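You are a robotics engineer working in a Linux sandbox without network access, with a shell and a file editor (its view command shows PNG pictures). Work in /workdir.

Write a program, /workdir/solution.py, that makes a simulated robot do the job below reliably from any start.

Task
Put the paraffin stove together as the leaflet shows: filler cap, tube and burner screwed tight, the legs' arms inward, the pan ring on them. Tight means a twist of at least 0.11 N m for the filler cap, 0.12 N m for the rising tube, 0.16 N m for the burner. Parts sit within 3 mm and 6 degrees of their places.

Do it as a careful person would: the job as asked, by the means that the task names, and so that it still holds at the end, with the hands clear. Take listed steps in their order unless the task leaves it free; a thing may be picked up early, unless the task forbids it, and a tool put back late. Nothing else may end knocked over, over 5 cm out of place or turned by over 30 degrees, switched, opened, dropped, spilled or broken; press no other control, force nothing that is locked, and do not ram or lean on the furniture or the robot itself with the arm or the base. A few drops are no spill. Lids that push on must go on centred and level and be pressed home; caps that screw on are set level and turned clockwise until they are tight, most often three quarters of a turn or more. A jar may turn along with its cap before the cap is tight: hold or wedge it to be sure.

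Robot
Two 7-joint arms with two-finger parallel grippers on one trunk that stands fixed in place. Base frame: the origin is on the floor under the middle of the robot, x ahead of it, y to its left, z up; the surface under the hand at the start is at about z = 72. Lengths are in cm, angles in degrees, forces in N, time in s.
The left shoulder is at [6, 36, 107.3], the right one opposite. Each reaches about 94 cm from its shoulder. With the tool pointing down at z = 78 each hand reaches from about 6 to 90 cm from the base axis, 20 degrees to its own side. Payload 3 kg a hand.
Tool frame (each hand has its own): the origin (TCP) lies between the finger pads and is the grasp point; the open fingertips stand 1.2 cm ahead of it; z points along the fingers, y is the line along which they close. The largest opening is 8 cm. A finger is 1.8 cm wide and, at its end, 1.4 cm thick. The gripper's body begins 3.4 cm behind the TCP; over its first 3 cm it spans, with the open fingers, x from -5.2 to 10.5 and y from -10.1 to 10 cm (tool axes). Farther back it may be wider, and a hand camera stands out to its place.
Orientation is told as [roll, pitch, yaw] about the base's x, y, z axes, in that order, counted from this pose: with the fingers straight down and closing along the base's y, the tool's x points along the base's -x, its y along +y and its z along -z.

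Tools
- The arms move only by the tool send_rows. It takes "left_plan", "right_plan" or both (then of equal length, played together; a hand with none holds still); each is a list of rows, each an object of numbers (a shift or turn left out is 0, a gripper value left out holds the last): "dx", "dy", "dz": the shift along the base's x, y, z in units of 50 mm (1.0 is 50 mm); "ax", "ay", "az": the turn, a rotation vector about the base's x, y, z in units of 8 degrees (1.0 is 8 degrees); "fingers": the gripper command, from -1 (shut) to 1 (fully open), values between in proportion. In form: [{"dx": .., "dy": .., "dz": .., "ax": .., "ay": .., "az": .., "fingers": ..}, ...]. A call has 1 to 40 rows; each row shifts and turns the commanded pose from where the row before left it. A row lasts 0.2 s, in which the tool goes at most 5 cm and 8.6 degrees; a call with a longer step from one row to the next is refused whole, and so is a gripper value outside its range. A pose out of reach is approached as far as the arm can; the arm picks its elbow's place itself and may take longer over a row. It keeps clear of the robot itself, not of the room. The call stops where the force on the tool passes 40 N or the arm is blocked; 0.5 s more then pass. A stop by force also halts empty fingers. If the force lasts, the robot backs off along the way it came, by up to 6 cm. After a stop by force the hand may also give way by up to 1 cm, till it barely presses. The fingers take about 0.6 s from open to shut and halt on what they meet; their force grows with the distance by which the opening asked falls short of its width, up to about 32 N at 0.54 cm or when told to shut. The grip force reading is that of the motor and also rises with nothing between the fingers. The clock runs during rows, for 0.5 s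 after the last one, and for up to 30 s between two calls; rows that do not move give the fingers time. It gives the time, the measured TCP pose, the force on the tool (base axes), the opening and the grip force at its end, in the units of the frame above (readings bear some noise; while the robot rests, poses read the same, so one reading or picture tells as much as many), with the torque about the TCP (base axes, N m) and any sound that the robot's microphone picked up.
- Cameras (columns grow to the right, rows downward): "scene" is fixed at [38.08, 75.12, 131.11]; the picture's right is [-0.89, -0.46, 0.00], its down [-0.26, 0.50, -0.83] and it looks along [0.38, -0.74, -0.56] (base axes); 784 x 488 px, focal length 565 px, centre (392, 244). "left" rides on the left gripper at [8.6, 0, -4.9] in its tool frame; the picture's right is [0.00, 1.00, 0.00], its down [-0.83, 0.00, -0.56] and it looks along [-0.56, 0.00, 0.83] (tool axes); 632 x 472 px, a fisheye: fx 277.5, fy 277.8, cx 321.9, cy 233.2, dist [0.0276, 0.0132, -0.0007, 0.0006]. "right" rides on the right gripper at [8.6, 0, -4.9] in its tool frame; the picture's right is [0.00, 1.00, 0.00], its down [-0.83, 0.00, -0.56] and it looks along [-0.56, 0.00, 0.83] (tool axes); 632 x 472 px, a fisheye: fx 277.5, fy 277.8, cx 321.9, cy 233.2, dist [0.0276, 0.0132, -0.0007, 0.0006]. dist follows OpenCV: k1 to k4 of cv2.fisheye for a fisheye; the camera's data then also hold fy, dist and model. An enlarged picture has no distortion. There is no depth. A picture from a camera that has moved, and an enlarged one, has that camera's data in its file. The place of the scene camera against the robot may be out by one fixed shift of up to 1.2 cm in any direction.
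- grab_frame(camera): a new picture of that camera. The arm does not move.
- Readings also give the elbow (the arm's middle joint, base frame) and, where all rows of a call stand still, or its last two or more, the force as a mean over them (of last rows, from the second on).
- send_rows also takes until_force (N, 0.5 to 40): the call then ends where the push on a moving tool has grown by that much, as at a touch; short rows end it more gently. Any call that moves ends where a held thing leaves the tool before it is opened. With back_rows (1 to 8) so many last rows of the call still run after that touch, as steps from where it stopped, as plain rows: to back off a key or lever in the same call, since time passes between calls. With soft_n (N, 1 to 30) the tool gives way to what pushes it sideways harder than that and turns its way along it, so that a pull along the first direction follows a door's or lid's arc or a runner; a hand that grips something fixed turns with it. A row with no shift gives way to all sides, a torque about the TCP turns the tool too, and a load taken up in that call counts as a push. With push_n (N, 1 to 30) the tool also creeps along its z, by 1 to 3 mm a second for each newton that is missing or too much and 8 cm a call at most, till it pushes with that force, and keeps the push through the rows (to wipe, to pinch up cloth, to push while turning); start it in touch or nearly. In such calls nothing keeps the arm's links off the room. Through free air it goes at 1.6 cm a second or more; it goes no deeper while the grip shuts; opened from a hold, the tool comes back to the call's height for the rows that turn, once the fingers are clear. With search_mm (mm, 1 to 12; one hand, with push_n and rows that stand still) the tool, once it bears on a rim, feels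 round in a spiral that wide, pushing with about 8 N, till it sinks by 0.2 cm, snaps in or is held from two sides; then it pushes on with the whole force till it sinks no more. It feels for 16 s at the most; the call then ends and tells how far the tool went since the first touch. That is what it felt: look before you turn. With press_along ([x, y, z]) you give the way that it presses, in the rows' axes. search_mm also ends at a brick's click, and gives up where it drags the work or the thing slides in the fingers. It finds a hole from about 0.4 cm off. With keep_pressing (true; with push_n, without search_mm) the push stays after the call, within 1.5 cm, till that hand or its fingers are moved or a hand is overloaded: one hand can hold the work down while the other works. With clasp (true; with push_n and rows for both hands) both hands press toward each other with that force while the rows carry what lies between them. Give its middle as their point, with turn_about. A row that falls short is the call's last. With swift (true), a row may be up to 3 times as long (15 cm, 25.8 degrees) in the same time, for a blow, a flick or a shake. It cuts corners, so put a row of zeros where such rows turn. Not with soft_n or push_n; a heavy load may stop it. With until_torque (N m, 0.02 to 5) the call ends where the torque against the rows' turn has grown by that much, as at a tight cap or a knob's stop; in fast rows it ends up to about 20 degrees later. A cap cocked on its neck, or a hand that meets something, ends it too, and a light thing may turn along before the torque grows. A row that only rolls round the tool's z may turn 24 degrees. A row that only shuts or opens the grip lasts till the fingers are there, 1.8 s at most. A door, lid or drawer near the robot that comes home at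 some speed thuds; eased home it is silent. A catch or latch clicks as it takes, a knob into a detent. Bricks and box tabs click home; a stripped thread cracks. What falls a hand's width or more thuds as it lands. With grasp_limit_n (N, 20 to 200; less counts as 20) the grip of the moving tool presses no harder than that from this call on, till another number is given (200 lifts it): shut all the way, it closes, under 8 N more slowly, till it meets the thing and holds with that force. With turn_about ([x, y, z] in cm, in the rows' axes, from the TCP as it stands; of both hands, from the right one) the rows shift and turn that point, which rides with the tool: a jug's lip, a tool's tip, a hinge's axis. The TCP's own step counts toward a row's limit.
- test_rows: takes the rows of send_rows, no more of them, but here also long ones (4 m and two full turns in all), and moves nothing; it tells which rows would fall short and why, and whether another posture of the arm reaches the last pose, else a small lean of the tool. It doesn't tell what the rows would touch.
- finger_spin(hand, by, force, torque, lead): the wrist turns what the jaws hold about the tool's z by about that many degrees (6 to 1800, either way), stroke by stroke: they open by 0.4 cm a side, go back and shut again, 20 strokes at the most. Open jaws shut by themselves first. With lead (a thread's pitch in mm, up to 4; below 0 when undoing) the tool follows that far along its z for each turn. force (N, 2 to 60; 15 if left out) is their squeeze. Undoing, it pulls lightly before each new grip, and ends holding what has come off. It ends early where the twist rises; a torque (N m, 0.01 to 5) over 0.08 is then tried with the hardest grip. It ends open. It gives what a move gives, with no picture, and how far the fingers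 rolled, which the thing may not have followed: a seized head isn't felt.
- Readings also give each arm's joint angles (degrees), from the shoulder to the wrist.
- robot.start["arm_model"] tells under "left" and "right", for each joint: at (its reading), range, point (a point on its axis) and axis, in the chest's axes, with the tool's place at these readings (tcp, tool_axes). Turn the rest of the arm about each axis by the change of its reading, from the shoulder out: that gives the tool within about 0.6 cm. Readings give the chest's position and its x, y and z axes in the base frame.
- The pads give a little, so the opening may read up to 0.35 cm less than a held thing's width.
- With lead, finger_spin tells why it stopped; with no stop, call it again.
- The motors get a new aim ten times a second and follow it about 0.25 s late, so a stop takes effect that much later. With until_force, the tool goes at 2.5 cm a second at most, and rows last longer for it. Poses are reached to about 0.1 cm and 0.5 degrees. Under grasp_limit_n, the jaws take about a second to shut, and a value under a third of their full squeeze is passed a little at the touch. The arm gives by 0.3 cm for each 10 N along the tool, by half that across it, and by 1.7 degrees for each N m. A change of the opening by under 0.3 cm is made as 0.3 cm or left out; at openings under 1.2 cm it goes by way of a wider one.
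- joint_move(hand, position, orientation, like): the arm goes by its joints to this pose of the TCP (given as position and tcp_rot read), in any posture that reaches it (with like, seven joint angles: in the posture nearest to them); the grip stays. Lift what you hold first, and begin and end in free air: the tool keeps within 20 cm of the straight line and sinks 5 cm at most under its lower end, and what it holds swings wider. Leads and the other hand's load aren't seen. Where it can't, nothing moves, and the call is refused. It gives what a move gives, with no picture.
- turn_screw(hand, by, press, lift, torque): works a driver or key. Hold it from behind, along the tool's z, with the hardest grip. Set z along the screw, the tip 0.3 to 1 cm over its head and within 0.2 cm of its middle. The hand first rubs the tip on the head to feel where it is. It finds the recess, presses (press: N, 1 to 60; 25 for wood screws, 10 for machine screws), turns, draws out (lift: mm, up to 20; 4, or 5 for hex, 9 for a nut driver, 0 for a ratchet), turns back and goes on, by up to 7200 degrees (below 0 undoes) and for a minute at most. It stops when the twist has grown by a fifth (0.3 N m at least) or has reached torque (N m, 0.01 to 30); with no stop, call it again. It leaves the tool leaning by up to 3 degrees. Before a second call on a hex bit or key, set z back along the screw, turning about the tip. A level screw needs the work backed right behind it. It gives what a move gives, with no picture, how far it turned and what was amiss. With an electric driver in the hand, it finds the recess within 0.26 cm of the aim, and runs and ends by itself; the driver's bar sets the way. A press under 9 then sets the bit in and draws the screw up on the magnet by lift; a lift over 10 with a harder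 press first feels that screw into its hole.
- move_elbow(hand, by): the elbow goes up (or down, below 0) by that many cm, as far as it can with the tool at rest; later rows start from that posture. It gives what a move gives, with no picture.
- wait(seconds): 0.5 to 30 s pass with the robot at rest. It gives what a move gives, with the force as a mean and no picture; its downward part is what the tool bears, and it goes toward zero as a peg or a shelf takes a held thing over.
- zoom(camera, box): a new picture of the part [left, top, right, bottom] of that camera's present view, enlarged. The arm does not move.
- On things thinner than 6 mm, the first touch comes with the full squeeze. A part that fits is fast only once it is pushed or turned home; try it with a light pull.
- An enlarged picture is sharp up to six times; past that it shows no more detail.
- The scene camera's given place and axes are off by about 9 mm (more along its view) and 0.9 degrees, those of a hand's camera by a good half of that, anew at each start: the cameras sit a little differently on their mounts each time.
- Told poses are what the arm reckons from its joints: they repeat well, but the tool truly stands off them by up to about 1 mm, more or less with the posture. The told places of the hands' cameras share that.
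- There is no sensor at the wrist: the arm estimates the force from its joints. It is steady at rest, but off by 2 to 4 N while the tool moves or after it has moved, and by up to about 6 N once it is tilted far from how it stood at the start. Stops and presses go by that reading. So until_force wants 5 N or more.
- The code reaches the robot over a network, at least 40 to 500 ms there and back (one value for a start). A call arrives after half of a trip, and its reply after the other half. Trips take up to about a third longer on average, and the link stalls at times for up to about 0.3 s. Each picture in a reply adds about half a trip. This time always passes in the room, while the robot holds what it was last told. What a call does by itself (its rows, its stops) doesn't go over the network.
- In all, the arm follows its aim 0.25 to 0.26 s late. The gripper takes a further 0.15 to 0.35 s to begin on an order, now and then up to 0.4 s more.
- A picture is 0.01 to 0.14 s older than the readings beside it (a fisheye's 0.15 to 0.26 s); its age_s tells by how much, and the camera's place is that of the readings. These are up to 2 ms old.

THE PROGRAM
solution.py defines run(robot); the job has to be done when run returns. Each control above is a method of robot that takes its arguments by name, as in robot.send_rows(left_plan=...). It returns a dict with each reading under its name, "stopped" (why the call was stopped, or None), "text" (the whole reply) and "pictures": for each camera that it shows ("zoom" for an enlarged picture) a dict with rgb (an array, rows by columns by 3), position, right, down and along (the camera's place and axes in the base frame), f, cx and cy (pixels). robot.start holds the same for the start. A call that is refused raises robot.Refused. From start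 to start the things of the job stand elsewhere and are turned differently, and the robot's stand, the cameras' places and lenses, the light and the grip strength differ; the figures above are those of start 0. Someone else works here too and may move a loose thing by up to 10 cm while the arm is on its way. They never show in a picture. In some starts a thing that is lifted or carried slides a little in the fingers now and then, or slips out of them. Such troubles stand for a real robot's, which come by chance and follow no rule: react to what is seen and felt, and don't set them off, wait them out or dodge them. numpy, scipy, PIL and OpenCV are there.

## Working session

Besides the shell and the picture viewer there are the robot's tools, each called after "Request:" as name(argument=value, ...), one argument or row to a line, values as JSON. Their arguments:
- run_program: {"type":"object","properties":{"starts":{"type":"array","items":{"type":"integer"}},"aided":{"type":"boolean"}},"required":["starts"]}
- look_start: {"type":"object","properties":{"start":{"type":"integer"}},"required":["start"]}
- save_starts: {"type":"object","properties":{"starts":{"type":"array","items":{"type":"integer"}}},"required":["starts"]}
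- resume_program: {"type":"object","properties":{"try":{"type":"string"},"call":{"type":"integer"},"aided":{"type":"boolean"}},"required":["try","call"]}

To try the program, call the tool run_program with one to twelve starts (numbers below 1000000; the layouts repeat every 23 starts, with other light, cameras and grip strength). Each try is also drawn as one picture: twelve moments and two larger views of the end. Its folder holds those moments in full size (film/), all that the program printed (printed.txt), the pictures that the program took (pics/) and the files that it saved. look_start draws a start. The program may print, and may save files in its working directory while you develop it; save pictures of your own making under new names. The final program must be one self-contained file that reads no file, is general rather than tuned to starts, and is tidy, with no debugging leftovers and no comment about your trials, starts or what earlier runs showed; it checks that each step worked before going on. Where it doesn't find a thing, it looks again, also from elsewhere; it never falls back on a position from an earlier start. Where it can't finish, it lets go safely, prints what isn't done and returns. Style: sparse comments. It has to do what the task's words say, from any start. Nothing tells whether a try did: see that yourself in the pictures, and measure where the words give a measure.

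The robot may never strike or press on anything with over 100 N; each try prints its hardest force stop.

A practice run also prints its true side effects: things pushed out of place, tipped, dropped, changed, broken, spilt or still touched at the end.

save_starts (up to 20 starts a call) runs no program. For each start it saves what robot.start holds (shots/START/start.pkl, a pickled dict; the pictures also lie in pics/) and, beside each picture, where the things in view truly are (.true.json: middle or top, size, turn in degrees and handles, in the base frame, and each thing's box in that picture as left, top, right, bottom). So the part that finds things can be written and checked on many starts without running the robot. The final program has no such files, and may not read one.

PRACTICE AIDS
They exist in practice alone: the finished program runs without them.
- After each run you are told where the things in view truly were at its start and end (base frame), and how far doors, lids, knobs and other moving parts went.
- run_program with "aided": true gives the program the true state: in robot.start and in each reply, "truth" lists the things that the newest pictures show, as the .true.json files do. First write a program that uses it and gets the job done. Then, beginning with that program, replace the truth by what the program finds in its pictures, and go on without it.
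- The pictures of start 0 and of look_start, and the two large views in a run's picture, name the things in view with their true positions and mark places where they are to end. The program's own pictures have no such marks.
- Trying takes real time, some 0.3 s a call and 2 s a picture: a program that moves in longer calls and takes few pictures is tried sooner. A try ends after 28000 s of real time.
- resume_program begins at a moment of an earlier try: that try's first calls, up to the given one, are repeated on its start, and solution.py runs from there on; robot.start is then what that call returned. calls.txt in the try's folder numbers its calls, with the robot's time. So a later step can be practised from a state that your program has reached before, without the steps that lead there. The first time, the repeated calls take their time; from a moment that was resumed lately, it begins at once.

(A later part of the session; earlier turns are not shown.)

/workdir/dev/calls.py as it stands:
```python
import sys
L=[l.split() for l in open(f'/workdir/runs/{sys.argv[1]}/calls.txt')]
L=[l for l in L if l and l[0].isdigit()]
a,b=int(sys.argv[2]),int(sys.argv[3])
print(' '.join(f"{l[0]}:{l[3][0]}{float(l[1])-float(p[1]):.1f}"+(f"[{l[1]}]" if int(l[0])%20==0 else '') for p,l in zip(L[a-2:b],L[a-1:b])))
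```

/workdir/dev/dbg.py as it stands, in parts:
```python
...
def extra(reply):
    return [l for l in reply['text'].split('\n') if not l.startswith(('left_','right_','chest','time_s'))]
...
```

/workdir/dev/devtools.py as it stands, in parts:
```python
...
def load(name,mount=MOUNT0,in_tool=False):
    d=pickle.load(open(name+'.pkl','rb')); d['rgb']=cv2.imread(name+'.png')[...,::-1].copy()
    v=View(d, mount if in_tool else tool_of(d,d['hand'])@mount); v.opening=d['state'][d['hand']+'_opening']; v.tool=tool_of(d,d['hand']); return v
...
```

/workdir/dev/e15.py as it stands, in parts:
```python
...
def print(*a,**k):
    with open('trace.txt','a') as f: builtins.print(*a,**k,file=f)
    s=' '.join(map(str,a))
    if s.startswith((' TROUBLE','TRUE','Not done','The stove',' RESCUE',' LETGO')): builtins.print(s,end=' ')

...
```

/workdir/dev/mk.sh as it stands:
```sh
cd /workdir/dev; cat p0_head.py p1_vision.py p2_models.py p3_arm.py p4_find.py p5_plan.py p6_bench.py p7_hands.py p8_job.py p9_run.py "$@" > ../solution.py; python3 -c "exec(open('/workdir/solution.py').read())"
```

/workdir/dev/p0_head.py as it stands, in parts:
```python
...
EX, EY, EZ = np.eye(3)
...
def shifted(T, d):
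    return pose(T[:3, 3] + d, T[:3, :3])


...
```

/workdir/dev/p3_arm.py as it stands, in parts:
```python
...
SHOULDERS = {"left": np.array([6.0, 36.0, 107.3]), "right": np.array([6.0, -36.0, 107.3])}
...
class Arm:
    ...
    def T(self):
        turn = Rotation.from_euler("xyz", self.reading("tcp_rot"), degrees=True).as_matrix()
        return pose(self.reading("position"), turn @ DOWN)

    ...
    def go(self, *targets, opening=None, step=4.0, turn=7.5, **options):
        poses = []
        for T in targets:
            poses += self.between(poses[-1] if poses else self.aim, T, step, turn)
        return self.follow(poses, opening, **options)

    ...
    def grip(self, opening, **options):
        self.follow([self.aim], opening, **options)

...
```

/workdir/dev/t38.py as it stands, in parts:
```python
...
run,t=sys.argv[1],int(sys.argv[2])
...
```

View /workdir/runs/103_start279/film.png

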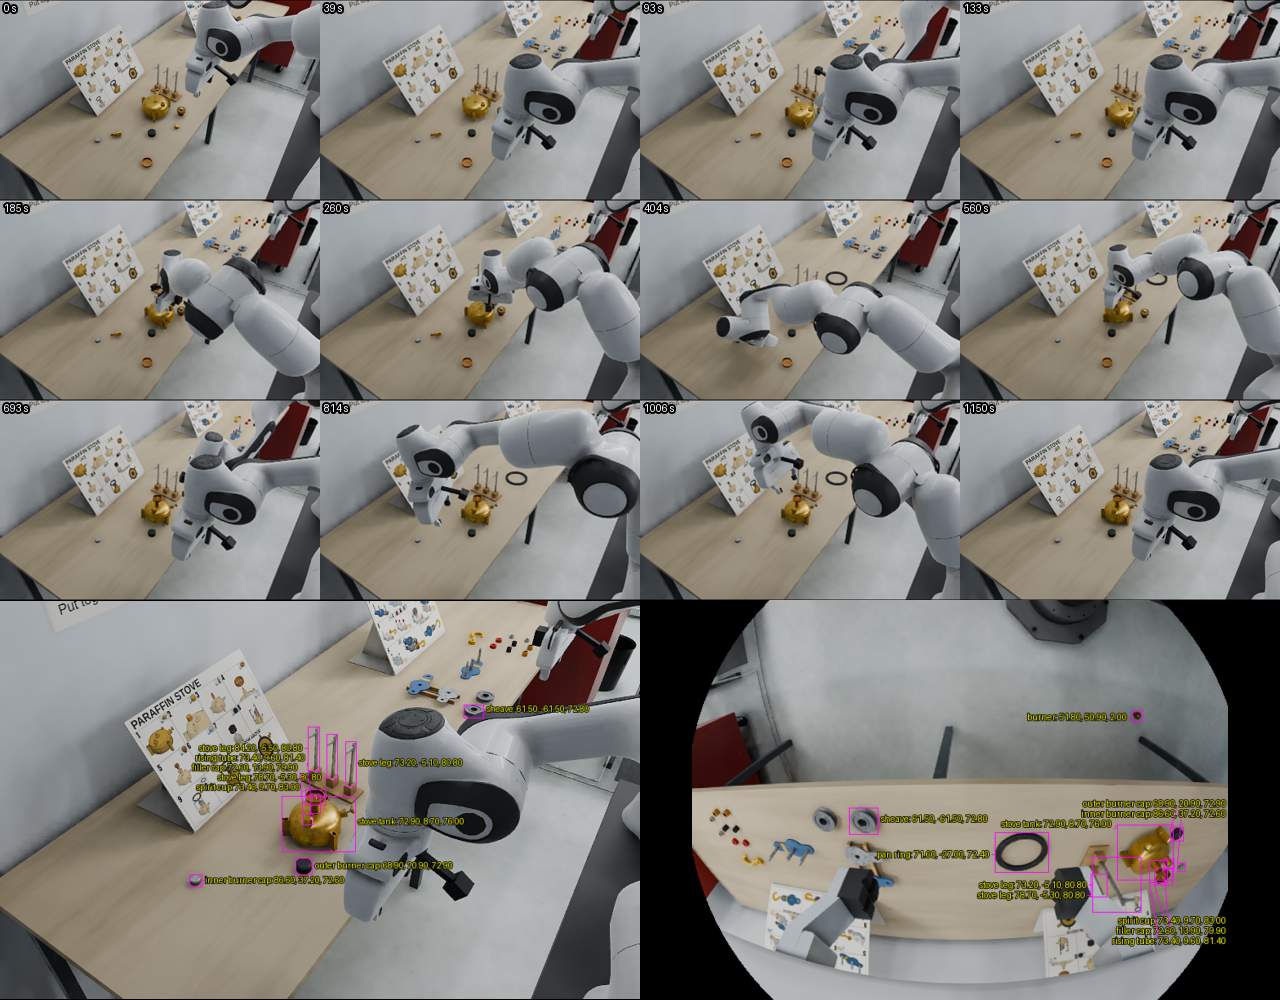

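```bash
python3 /workdir/dev/calls.py 094_start399 400 420; cd /workdir/dev; cat > e33.py <<'EOF'
import glob
def run(robot):
    r=dict(robot.start); r['arm_model']=pickle.load(open(glob.glob('/workdir/runs/*/arm_model.pkl')[0],'rb'))
    side=min(SHOULDERS,key=lambda s:r[s+'_position'][2])
    a=Arm(robot,side,r)
    def st(tag):
        x=robot.grab_frame(camera='scene')
        print(tag,x['time_s'],a.T[:3,3],r[side+'_tcp_rot'],'open',x[side+'_opening'],x[side+'_grasp_force'],[(t['centre'],t['tilt']) for t in x['truth'] if t['name']=='burner'])
    st('before')
    a.grip(TARGET,grasp_limit_n=200); st('gripped')
    print(a.go(a.aim,shifted(a.aim,EZ*1.5),step=0.5),extra(r)); st('lifted')
    for i in range(5): st('then')
    robot.wait(seconds=3); st('end')
TARGET=0
EOF
sh mk.sh dbg.py e33.py
```

```text
400:t0.1[546.1] 401:t5.1 402:s0.8 403:s3.0 404:z0.1 405:s3.9 406:s5.8 407:z0.1 408:s1.7 409:s2.0 410:s0.8 411:s1.7 412:s1.6 413:s3.3 414:s2.6 415:z0.1 416:s2.7 417:z0.1 418:z1.2 419:s3.7 420:z0.1[586.5]
```

Request:
resume_program(
  try="094_start399",
  call=410,
  aided=true,
)

```text
start 399: the program crashed; ended at 570 s after 2 calls; force stops 0; side effects: none; picture: runs/104_start399/film.png
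truly, at the start (base frame, cm): stove tank middle [76.7, 5.7, 76.0], turned -112.0 degrees; stove leg middle [73.5, -8.1, 80.8], turned -89.0 degrees; stove leg middle [79.0, -7.9, 80.8], turned -89.0 degrees; stove leg middle [84.5, -7.8, 80.8], turned -89.0 degrees; pan ring middle [65.9, -24.6, 72.4], turned 57.0 degrees; spirit cup middle [61.6, -3.1, 72.6], turned -62.0 degrees; inner burner cap middle [78.5, 24.3, 72.6], turned -53.0 degrees; outer burner cap middle [62.0, 39.1, 72.9], turned -30.0 degrees; filler cap middle [78.8, 18.6, 72.7], turned 19.0 degrees; rising tube middle [81.8, 44.1, 73.1], turned -54.0 degrees; burner middle [61.6, 16.1, 74.0], turned -98.0 degrees; leg holder middle [79.3, -9.4, 73.8], turned -89.0 degrees
truly, at the end (base frame, cm): stove tank middle [64.6, 4.8, 76.0], turned 133.0 degrees; stove leg middle [73.5, -8.1, 80.8], turned -89.0 degrees; stove leg middle [79.0, -7.9, 80.8], turned -89.0 degrees; stove leg middle [84.5, -7.8, 80.8], turned -89.0 degrees; pan ring middle [65.9, -24.6, 72.4], turned 57.0 degrees; spirit cup middle [59.7, -3.4, 72.6], turned -49.0 degrees; inner burner cap middle [78.5, 24.3, 72.6], turned -53.0 degrees; outer burner cap middle [62.0, 39.1, 72.9], turned -30.0 degrees; filler cap middle [68.8, 7.8, 79.9], turned -17.0 degrees; rising tube middle [65.7, 4.9, 81.4], turned 15.0 degrees; burner middle [61.6, 16.1, 74.0], turned -98.0 degrees; leg holder middle [79.3, -9.4, 73.8], turned -89.0 degrees; sheave middle [61.5, -61.5, 72.8], turned -90.0 degrees
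Traceback (most recent call last):
  File "solution.py", line 2226, in run
    st('before')
    ~~^^^^^^^^^^
  File "solution.py", line 2225, in st
    print(tag,x['time_s'],a.T[:3,3],r[side+'_tcp_rot'],'open',x[side+'_opening'],x[side+'_grasp_force'],[(t['centre'],t['tilt']) for t in x['truth'] if t['name']=='burner'])
              ~^^^^^^^^^^
KeyError: 'time_s'
```

```bash
cd /workdir/dev; sed -i "s/x\['time_s'\]/r['time_s']/; s/x\[side+/r[side+/g" e33.py; sh mk.sh dbg.py e33.py
```

```text
(no output)
```

Request:
resume_program(
  try="094_start399",
  call=410,
  aided=true,
)

```text
start 399: the program ran to its end; ended at 578 s after 13 calls; force stops 0; side effects: ps burner is still touched; picture: runs/105_start399/film.png
truly, at the start (base frame, cm): stove tank middle [76.7, 5.7, 76.0], turned -112.0 degrees; stove leg middle [73.5, -8.1, 80.8], turned -89.0 degrees; stove leg middle [79.0, -7.9, 80.8], turned -89.0 degrees; stove leg middle [84.5, -7.8, 80.8], turned -89.0 degrees; pan ring middle [65.9, -24.6, 72.4], turned 57.0 degrees; spirit cup middle [61.6, -3.1, 72.6], turned -62.0 degrees; inner burner cap middle [78.5, 24.3, 72.6], turned -53.0 degrees; outer burner cap middle [62.0, 39.1, 72.9], turned -30.0 degrees; filler cap middle [78.8, 18.6, 72.7], turned 19.0 degrees; rising tube middle [81.8, 44.1, 73.1], turned -54.0 degrees; burner middle [61.6, 16.1, 74.0], turned -98.0 degrees; leg holder middle [79.3, -9.4, 73.8], turned -89.0 degrees
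truly, at the end (base frame, cm): stove tank middle [64.6, 4.8, 76.0], turned 133.0 degrees; stove leg middle [73.5, -8.1, 80.8], turned -89.0 degrees; stove leg middle [79.0, -7.9, 80.8], turned -89.0 degrees; stove leg middle [84.5, -7.8, 80.8], turned -89.0 degrees; pan ring middle [65.9, -24.6, 72.4], turned 57.0 degrees; spirit cup middle [59.7, -3.4, 72.6], turned -49.0 degrees; inner burner cap middle [78.5, 24.3, 72.6], turned -53.0 degrees; outer burner cap middle [62.0, 39.1, 72.9], turned -30.0 degrees; filler cap middle [68.8, 7.8, 79.9], turned -17.0 degrees; rising tube middle [65.7, 4.9, 81.4], turned 15.0 degrees; burner middle [61.7, 16.1, 75.5], turned -98.0 degrees; leg holder middle [79.3, -9.4, 73.8], turned -89.0 degrees; sheave middle [61.5, -61.5, 72.8], turned -90.0 degrees
before 569.4 [61.66 16.09 75.01] [-0.2, -0.1, -60.5] open 5.8 0.1 [([61.6, 16.1, 74.0], 0)]
gripped 571.4 [61.65 16.09 75.  ] [-0.2, -0.1, -60.5] open 4.1 28.9 [([61.7, 16.1, 74.0], 0)]
None ["left joints allow a turn about the tool's z of: [210.0, -200.0]"]
lifted 573.0 [61.68 16.17 76.45] [-0.2, -0.1, -60.5] open 4.1 28.7 [([61.7, 16.2, 75.5], 0)]
then 573.0 [61.68 16.17 76.45] [-0.2, -0.1, -60.5] open 4.1 28.7 [([61.7, 16.2, 75.5], 0)]
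then 573.0 [61.68 16.17 76.45] [-0.2, -0.1, -60.5] open 4.1 28.7 [([61.7, 16.1, 75.5], 0)]
then 573.0 [61.68 16.17 76.45] [-0.2, -0.1, -60.5] open 4.1 28.7 [([61.7, 16.1, 75.5], 0)]
then 573.0 [61.68 16.17 76.45] [-0.2, -0.1, -60.5] open 4.1 28.7 [([61.7, 16.1, 75.5], 0)]
then 573.0 [61.68 16.17 76.45] [-0.2, -0.1, -60.5] open 4.1 28.7 [([61.7, 16.1, 75.5], 0)]
end 573.0 [61.68 16.17 76.45] [-0.2, -0.1, -60.5] open 4.1 28.7 [([61.7, 16.1, 75.5], 0)]
```

```bash
cd /workdir/dev; sh mk.sh; cmp ../solution.py ../runs/103_start280/solution.py && echo same; grep -c joint_move ../runs/10[23]_*/calls.txt; python3 calls.py 103_start280 640 880
```

```text
same
../runs/102_start272/calls.txt:0
../runs/102_start273/calls.txt:0
../runs/102_start274/calls.txt:0
../runs/102_start275/calls.txt:0
../runs/102_start276/calls.txt:0
../runs/102_start277/calls.txt:0
../runs/103_start278/calls.txt:0
../runs/103_start279/calls.txt:0
../runs/103_start280/calls.txt:0
../runs/103_start281/calls.txt:0
../runs/103_start282/calls.txt:0
../runs/103_start283/calls.txt:0
640:s2.2[1082.8] 641:s1.0 642:s1.1 643:s1.0 644:s1.5 645:s1.6 646:t0.4 647:s2.3 648:s2.0 649:z0.4 650:z0.7 651:s1.8 652:s1.1 653:s1.0 654:s1.1 655:s3.3 656:s1.9 657:s1.7 658:z0.4 659:t1.2 660:s2.1[1110.4] 661:s3.8 662:z0.4 663:s2.7 664:s6.6 665:z0.3 666:s2.1 667:s2.1 668:s2.0 669:s1.6 670:t0.4 671:s2.3 672:s3.6 673:z0.4 674:z0.7 675:s2.4 676:s1.0 677:s1.1 678:s1.0 679:s4.1 680:s2.4[1151.4] 681:s1.7 682:z0.5 683:s2.5 684:s4.2 685:t0.4 686:s1.1 687:s4.0 688:z0.4 689:s2.9 690:s1.1 691:z0.3 692:z0.6 693:s2.7 694:s2.2 695:s1.1 696:s1.1 697:s1.0 698:s2.5 699:s2.6 700:z0.5[1184.8] 701:t0.7 702:s1.2 703:s1.7 704:z0.4 705:z0.6 706:z0.6 707:s11.8 708:s1.1 709:s1.0 710:s1.0 711:s7.3 712:s2.0 713:s1.7 714:z0.4 715:z0.5 716:t1.4 717:s1.6 718:s1.9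 719:z0.3 720:s6.1[1228.1] 721:t0.5 722:s5.7 723:z0.4 724:s6.2 725:s1.4 726:s6.6 727:t0.3 728:s4.7 729:z0.4 730:s3.2 731:z0.4 732:z0.5 733:s2.8 734:s2.3 735:s1.0 736:s1.0 737:s1.1 738:s1.9 739:s3.0 740:z0.4[1271.9] 741:t0.6 742:s1.4 743:s4.1 744:z0.4 745:z0.6 746:z0.6 747:s11.3 748:s1.1 749:s1.0 750:s1.0 751:s7.2 752:s1.4 753:s2.4 754:s1.7 755:z0.3 756:z0.5 757:s4.0 758:s4.4 759:t0.3 760:s4.5[1320.7] 761:z0.3 762:s3.5 763:s1.1 764:z0.4 765:z0.5 766:s2.8 767:s2.2 768:s1.1 769:s1.0 770:s1.3 771:s1.9 772:s2.9 773:z0.3 774:t0.6 775:s1.1 776:s1.9 777:z0.3 778:z0.6 779:z0.5 780:s11.0[1356.0] 781:s1.1 782:s1.1 783:s1.0 784:s6.9 785:s1.7 786:s1.6 787:z0.3 788:z0.6 789:s2.9 790:s4.3 791:t0.4 792:s4.6 793:z0.3 794:s6.7 795:s1.1 796:z0.5 797:z0.6 798:s2.9 799:s2.2 800:s1.2[1398.0] 801:s1.0 802:s1.1 803:s1.9 804:s2.6 805:z0.4 806:t0.7 807:s2.3 808:s6.3 809:z0.4 810:z0.6 811:z0.5 812:s2.5 813:s1.1 814:s1.1 815:s1.0 816:s7.1 817:s1.5 818:s2.1 819:s1.7 820:z0.3[1434.2] 821:z0.5 822:s3.1 823:s4.6 824:t0.3 825:s1.1 826:s3.7 827:z0.3 828:s3.6 829:s6.7 830:z0.5 831:s2.2 832:s2.3 833:s1.2 834:s1.3 835:s2.7 836:z0.3 837:t0.7 838:s2.2 839:s3.2 840:z0.4[1475.1] 841:z0.5 842:z0.9 843:s4.9 844:s1.0 845:s1.1 846:s3.3 847:s1.9 848:s1.6 849:z0.4 850:s2.6 851:s4.7 852:t0.3 853:s1.1 854:s4.3 855:z0.3 856:s2.9 857:z0.3 858:s2.3 859:s2.2 860:s1.0[1512.7] 861:s1.1 862:s1.0 863:s1.5 864:s2.6 865:z0.4 866:t0.6 867:s1.6 868:s1.1 869:z0.3 870:z0.6 871:z0.9 872:s1.9 873:s1.1 874:s1.1 875:s3.0 876:s1.5 877:s1.6 878:z0.4 879:s2.1 880:s4.5[1541.6]
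```

Request:
run_program(
  starts=[284,285,286,287,288,289],
)

```text
start 284: the program ran to its end; ended at 1197 s after 739 calls; force stops 0; side effects: none; picture: runs/106_start284/film.png
truly, at the start (base frame, cm): stove tank middle [76.7, 5.7, 76.0], turned -112.0 degrees; stove leg middle [73.5, -8.1, 80.8], turned -89.0 degrees; stove leg middle [79.0, -7.9, 80.8], turned -89.0 degrees; stove leg middle [84.5, -7.8, 80.8], turned -89.0 degrees; pan ring middle [65.9, -24.6, 72.4], turned 57.0 degrees; spirit cup middle [61.6, -3.1, 72.6], turned -62.0 degrees; inner burner cap middle [78.5, 24.3, 72.6], turned -53.0 degrees; outer burner cap middle [62.0, 39.1, 72.9], turned -30.0 degrees; filler cap middle [78.8, 18.6, 72.7], turned 19.0 degrees; rising tube middle [81.8, 44.1, 73.1], turned -54.0 degrees; burner middle [61.6, 16.1, 74.0], turned -98.0 degrees; leg holder middle [79.3, -9.4, 73.8], turned -89.0 degrees
truly, at the end (base frame, cm): stove tank middle [67.9, 4.9, 76.0], turned 136.0 degrees; stove leg middle [65.2, 1.1, 82.0], turned -134.0 degrees; stove leg middle [74.3, 3.7, 82.0], turned -14.0 degrees; stove leg middle [67.7, 10.3, 82.0], turned 106.0 degrees; pan ring middle [69.1, 5.0, 89.6], turned 86.0 degrees; spirit cup middle [69.0, 5.1, 83.0], turned -80.0 degrees; inner burner cap middle [69.0, 5.0, 86.6], turned -69.0 degrees; outer burner cap middle [68.9, 5.1, 86.8], turned -60.0 degrees; filler cap middle [72.0, 8.1, 79.9], turned -14.0 degrees; rising tube middle [69.0, 5.1, 81.4], turned -12.0 degrees; burner middle [69.0, 5.1, 84.7], turned -149.0 degrees; sheave middle [61.5, -61.5, 72.8], turned -90.0 degrees
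The stove is assembled.

start 285: the program ran to its end; ended at 1169 s after 794 calls; force stops 0; side effects: none; picture: runs/106_start285/film.png
truly, at the start (base frame, cm): stove tank middle [78.5, -1.6, 76.0], turned 35.0 degrees; stove leg middle [68.8, -22.5, 80.8], turned -69.0 degrees; stove leg middle [74.0, -20.5, 80.8], turned -69.0 degrees; stove leg middle [79.2, -18.6, 80.8], turned -69.0 degrees; pan ring middle [76.1, -42.0, 72.4], turned 62.0 degrees; spirit cup middle [66.5, 19.4, 72.6], turned -21.0 degrees; inner burner cap middle [74.0, 29.6, 72.6], turned -99.0 degrees; outer burner cap middle [63.6, 7.2, 72.9], turned -101.0 degrees; filler cap middle [63.1, -1.0, 72.7], turned -153.0 degrees; rising tube middle [63.1, 27.5, 73.1], turned 10.0 degrees; burner middle [83.7, 16.7, 74.0], turned 178.0 degrees; sheave middle [66.5, -71.5, 72.8], turned -90.0 degrees; sheave middle [66.5, -81.5, 72.8], turned -90.0 degrees; middle plate middle [77.0, -74.3, 73.6], turned -90.0 degrees
truly, at the end (base frame, cm): stove tank middle [70.4, 0.1, 76.0], turned -19.0 degrees; stove leg middle [73.0, -4.7, 82.0], turned -50.0 degrees; stove leg middle [71.5, 4.7, 82.0], turned 71.0 degrees; stove leg middle [64.0, -1.3, 82.0], turned -169.0 degrees; pan ring middle [69.5, -0.5, 89.6], turned 111.0 degrees; spirit cup middle [69.6, -0.4, 83.0], turned -72.0 degrees; inner burner cap middle [69.5, -0.5, 86.6], turned -129.0 degrees; outer burner cap middle [69.6, -0.5, 86.8], turned -101.0 degrees; filler cap middle [68.1, -4.5, 79.9], turned 133.0 degrees; rising tube middle [69.5, -0.5, 81.4], turned 95.0 degrees; burner middle [69.5, -0.5, 84.7], turned 118.0 degrees
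The stove is assembled.

start 286: the program ran to its end; ended at 1078 s after 747 calls; force stops 0; side effects: none; picture: runs/106_start286/film.png
truly, at the start (base frame, cm): stove tank middle [65.6, 0.9, 76.0], turned -82.0 degrees; stove leg middle [66.9, -16.4, 80.8], turned -98.0 degrees; stove leg middle [72.3, -17.2, 80.8], turned -98.0 degrees; stove leg middle [77.8, -18.0, 80.8], turned -98.0 degrees; pan ring middle [77.7, -34.7, 72.4], turned -21.0 degrees; spirit cup middle [88.3, 8.1, 72.6], turned 86.0 degrees; inner burner cap middle [62.3, 28.9, 72.6], turned -72.0 degrees; outer burner cap middle [88.2, 23.5, 72.9], turned 176.0 degrees; filler cap middle [68.2, 17.8, 72.7], turned -77.0 degrees; rising tube middle [79.5, -2.0, 73.1], turned 129.0 degrees; burner middle [79.5, 19.5, 74.0], turned -9.0 degrees; leg holder middle [72.4, -18.6, 73.8], turned -98.0 degrees
truly, at the end (base frame, cm): stove tank middle [63.7, -0.3, 76.0], turned 163.0 degrees; stove leg middle [63.1, -5.2, 82.0], turned -107.0 degrees; stove leg middle [70.0, 1.4, 82.0], turned 13.0 degrees; stove leg middle [60.9, 4.4, 82.0], turned 133.0 degrees; pan ring middle [64.5, 0.3, 89.6], turned 8.0 degrees; spirit cup middle [64.5, 0.3, 83.0], turned 129.0 degrees; inner burner cap middle [64.6, 0.2, 86.6], turned -101.0 degrees; outer burner cap middle [64.5, 0.3, 86.8], turned 162.0 degrees; filler cap middle [65.8, 4.4, 79.9], turned -147.0 degrees; rising tube middle [64.5, 0.3, 81.4], turned 167.0 degrees; burner middle [64.5, 0.3, 84.7], turned -78.0 degrees
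Trouble: there is no way to fit the rising tube from here
Trouble: the inner cap didn't go home
The stove is assembled.

start 287: the program ran to its end; ended at 1338 s after 773 calls; force stops 0; side effects: none; picture: runs/106_start287/film.png
truly, at the start (base frame, cm): stove tank middle [84.7, 7.6, 76.0], turned -77.0 degrees; stove leg middle [58.8, -4.3, 80.8], turned -86.0 degrees; stove leg middle [64.2, -3.9, 80.8], turned -86.0 degrees; stove leg middle [69.7, -3.5, 80.8], turned -86.0 degrees; pan ring middle [76.4, -28.1, 72.4], turned -39.0 degrees; spirit cup middle [62.9, 36.2, 72.6], turned 117.0 degrees; inner burner cap middle [61.4, 28.9, 72.6], turned -5.0 degrees; outer burner cap middle [76.0, 25.4, 72.9], turned -95.0 degrees; filler cap middle [64.9, 19.9, 72.7], turned -107.0 degrees; rising tube middle [81.3, 39.9, 73.1], turned 152.0 degrees; burner middle [69.5, 13.0, 74.0], turned -162.0 degrees; leg holder middle [64.6, -5.4, 73.8], turned -86.0 degrees
truly, at the end (base frame, cm): stove tank middle [71.6, 8.2, 76.0], turned -157.0 degrees; stove leg middle [74.0, 4.2, 82.0], turned -67.0 degrees; stove leg middle [66.5, 9.7, 82.0], turned 173.0 degrees; stove leg middle [75.0, 13.8, 82.0], turned 53.0 degrees; pan ring middle [71.8, 9.3, 89.6], turned -53.0 degrees; spirit cup middle [71.9, 9.3, 83.0], turned 57.0 degrees; inner burner cap middle [71.9, 9.2, 86.6], turned -20.0 degrees; outer burner cap middle [71.9, 9.2, 86.8], turned -66.0 degrees; filler cap middle [70.2, 13.2, 79.9], turned -166.0 degrees; rising tube middle [71.9, 9.2, 81.4], turned 27.0 degrees; burner middle [71.9, 9.2, 84.7], turned 143.0 degrees; sheave middle [61.5, -56.5, 72.8], turned -90.0 degrees
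Trouble: the second leg slipped out of the fingers
Trouble: the second leg slipped out of the fingers
The stove is assembled.

start 288: the program ran to its end; ended at 1423 s after 797 calls; force stops 0; side effects: none; picture: runs/106_start288/film.png
truly, at the start (base frame, cm): stove tank middle [73.6, -6.6, 76.0], turned -158.0 degrees; stove leg middle [70.9, -23.2, 80.8], turned -75.0 degrees; stove leg middle [76.3, -21.8, 80.8], turned -75.0 degrees; stove leg middle [81.6, -20.4, 80.8], turned -75.0 degrees; pan ring middle [83.9, -43.3, 72.4], turned -98.0 degrees; spirit cup middle [77.6, 6.8, 72.6], turned 169.0 degrees; inner burner cap middle [57.7, 17.8, 72.6], turned -94.0 degrees; outer burner cap middle [77.7, 21.1, 72.9], turned 163.0 degrees; filler cap middle [59.5, 27.3, 72.7], turned 68.0 degrees; rising tube middle [83.8, 16.6, 73.1], turned 61.0 degrees; burner middle [78.2, 29.2, 74.0], turned -16.0 degrees; leg holder middle [76.9, -23.1, 73.8], turned -75.0 degrees
truly, at the end (base frame, cm): stove tank middle [66.1, -1.1, 76.0], turned 89.0 degrees; stove leg middle [69.8, -6.6, 82.0], turned -61.0 degrees; stove leg middle [69.6, 3.0, 82.0], turned 59.0 degrees; stove leg middle [61.4, -1.6, 82.0], turned 179.0 degrees; pan ring middle [67.0, -1.7, 89.6], turned -80.0 degrees; spirit cup middle [67.0, -1.7, 83.0], turned -169.0 degrees; inner burner cap middle [67.0, -1.7, 86.6], turned -109.0 degrees; outer burner cap middle [66.9, -1.8, 86.8], turned 155.0 degrees; filler cap middle [71.3, -1.8, 79.9], turned -54.0 degrees; rising tube middle [67.0, -1.7, 81.4], turned -146.0 degrees; burner middle [67.0, -1.7, 84.7], turned -110.0 degrees
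Trouble: stopped in row 7 (left hand): the held thing left the tool; the commanded pose is now the measured one
Trouble: the outer cap slipped out of the fingers
The stove is assembled.

start 289: the program ran to its end; ended at 3203 s after 1494 calls; force stops 0; side effects: none; picture: runs/106_start289/film.png
truly, at the start (base frame, cm): stove tank middle [81.1, 17.9, 76.0], turned -14.0 degrees; stove leg middle [72.5, -7.3, 80.8], turned -116.0 degrees; stove leg middle [77.4, -9.6, 80.8], turned -116.0 degrees; stove leg middle [82.4, -12.0, 80.8], turned -116.0 degrees; pan ring middle [86.5, -34.8, 72.4], turned -111.0 degrees; spirit cup middle [63.0, 7.6, 72.6], turned -56.0 degrees; inner burner cap middle [81.3, 32.6, 72.6], turned -154.0 degrees; outer burner cap middle [75.7, 34.8, 72.9], turned -148.0 degrees; filler cap middle [72.8, -22.0, 72.7], turned -56.0 degrees; rising tube middle [57.6, 16.2, 73.1], turned -158.0 degrees; burner middle [82.9, 40.9, 74.0], turned 81.0 degrees; leg holder middle [77.0, -11.1, 73.8], turned -116.0 degrees
truly, at the end (base frame, cm): stove tank middle [70.5, 14.1, 76.0], turned -113.0 degrees; stove leg middle [65.5, 11.9, 82.0], turned -143.0 degrees; stove leg middle [75.0, 13.1, 82.0], turned -23.0 degrees; stove leg middle [69.3, 20.5, 82.0], turned 97.0 degrees; pan ring middle [69.9, 15.0, 89.6], turned -95.0 degrees; spirit cup middle [69.9, 15.0, 83.0], turned -79.0 degrees; inner burner cap middle [70.0, 15.1, 86.6], turned -118.0 degrees; outer burner cap middle [70.0, 15.2, 86.8], turned -177.0 degrees; filler cap middle [66.0, 16.7, 79.9], turned -125.0 degrees; rising tube middle [70.0, 15.0, 81.4], turned 22.0 degrees; burner middle [70.0, 15.0, 84.7], turned 6.0 degrees
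Trouble: stopped in row 5 (left hand): the held thing left the tool; the commanded pose is now the measured one
Trouble: the spirit cup slipped out of the fingers
Trouble: the tank isn't where it was
Trouble: stopped in row 13 (left hand): the held thing left the tool; the commanded pose is now the measured one
Trouble: the first leg slipped out of the fingers
Trouble: the first leg couldn't be lifted
Trouble: the left hand fell short
Trouble: the first leg has turned in the fingers
Trouble: the first leg isn't where it was put
Trouble: the first leg can't be made out in the fingers
Trouble: the first leg can't be made out in the fingers
Trouble: the tank isn't where it was
The stove is assembled.
```

```bash
cd /workdir; cmp solution.py runs/106_start289/solution.py && echo same; ls runs/106_start289/film; grep joint_move runs/106_*/calls.txt
```

```text
same
00_0s.png
01_80s.png
02_140s.png
03_291s.png
04_559s.png
05_856s.png
06_1061s.png
07_1451s.png
08_1986s.png
09_2582s.png
10_2864s.png
11_3203s.png
runs/106_start289/calls.txt:1128 2345.4 s joint_move
```

View /workdir/runs/106_start289/film.png

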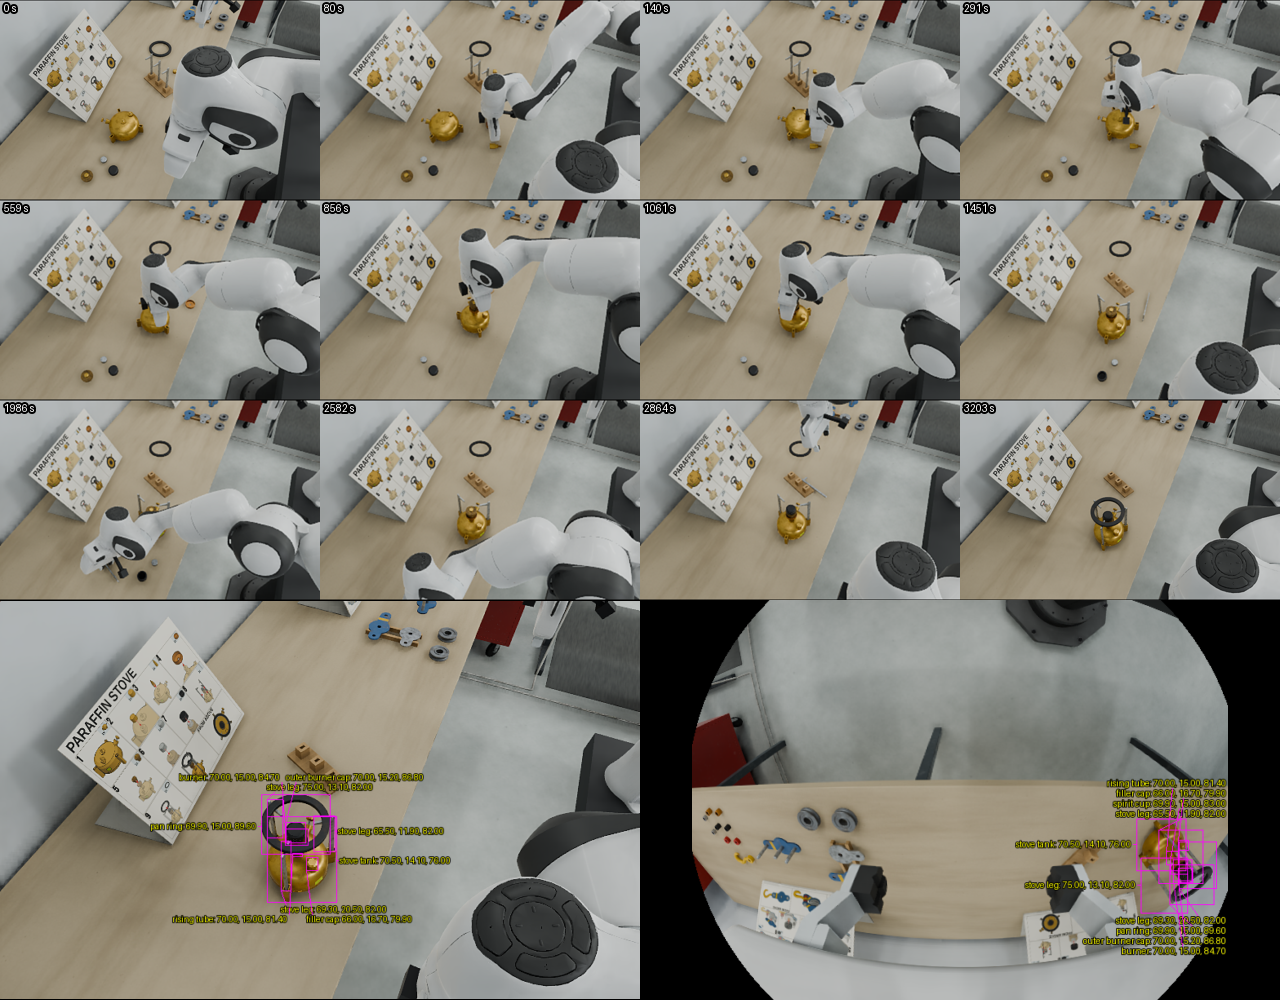

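```bash
cd /workdir; for d in runs/102_start* runs/103_start* runs/106_start*; do cmp -s solution.py $d/solution.py || echo differs $d; done
echo "-- file access / practice leftovers:"; grep -nE "open\(|pickle|truth|\.save\(|imwrite|imread|np\.load|glob|practice|debug|TODO" solution.py
echo "-- imports and prints:"; grep -nE "^(import|from) |print\(" solution.py
echo "-- comments:"; grep -n "#" solution.py | cut -c1-140
python3 -c "import runpy; print(runpy.run_path('solution.py')['run'])"; wc -l solution.py
```

```text
-- file access / practice leftovers:
-- imports and prints:
2:import collections
3:import copy
4:import functools
5:import itertools
7:import cv2
8:import numpy as np
9:from scipy import ndimage
10:from scipy.spatial import cKDTree
11:from scipy.spatial.transform import Rotation
2074:        print(f"{type(trouble).__name__}: {trouble}")
2093:    print("Not done: " + ", ".join(job.undone()) if job.undone() else "The stove is assembled.")
-- comments:
84:# ---------------------------------------------------------------- pictures and edge fitting
336:# ---------------------------------------------------------------- shapes of the things
407:# ---------------------------------------------------------------- one arm
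620:# ---------------------------------------------------------------- finding things on the table
833:# ---------------------------------------------------------------- choosing grips and ways
999:# ---------------------------------------------------------------- what is known of the table
1156:    # moving about
1214:    # looking
1351:# ---------------------------------------------------------------- taking and placing
1750:# ---------------------------------------------------------------- the job
1781:    # the tank's place
1814:        # The tank swings round the filler cap while that is tightened.
1891:    # screwing
1966:            # A jolt also moves the tank, so no single twist may settle the matter.
1973:                # Where the tank slides before the fingers do, a harder push gives more twist.
1990:    # the whole
<function run at 0x7f1b9ed145e0>
2093 solution.py
```

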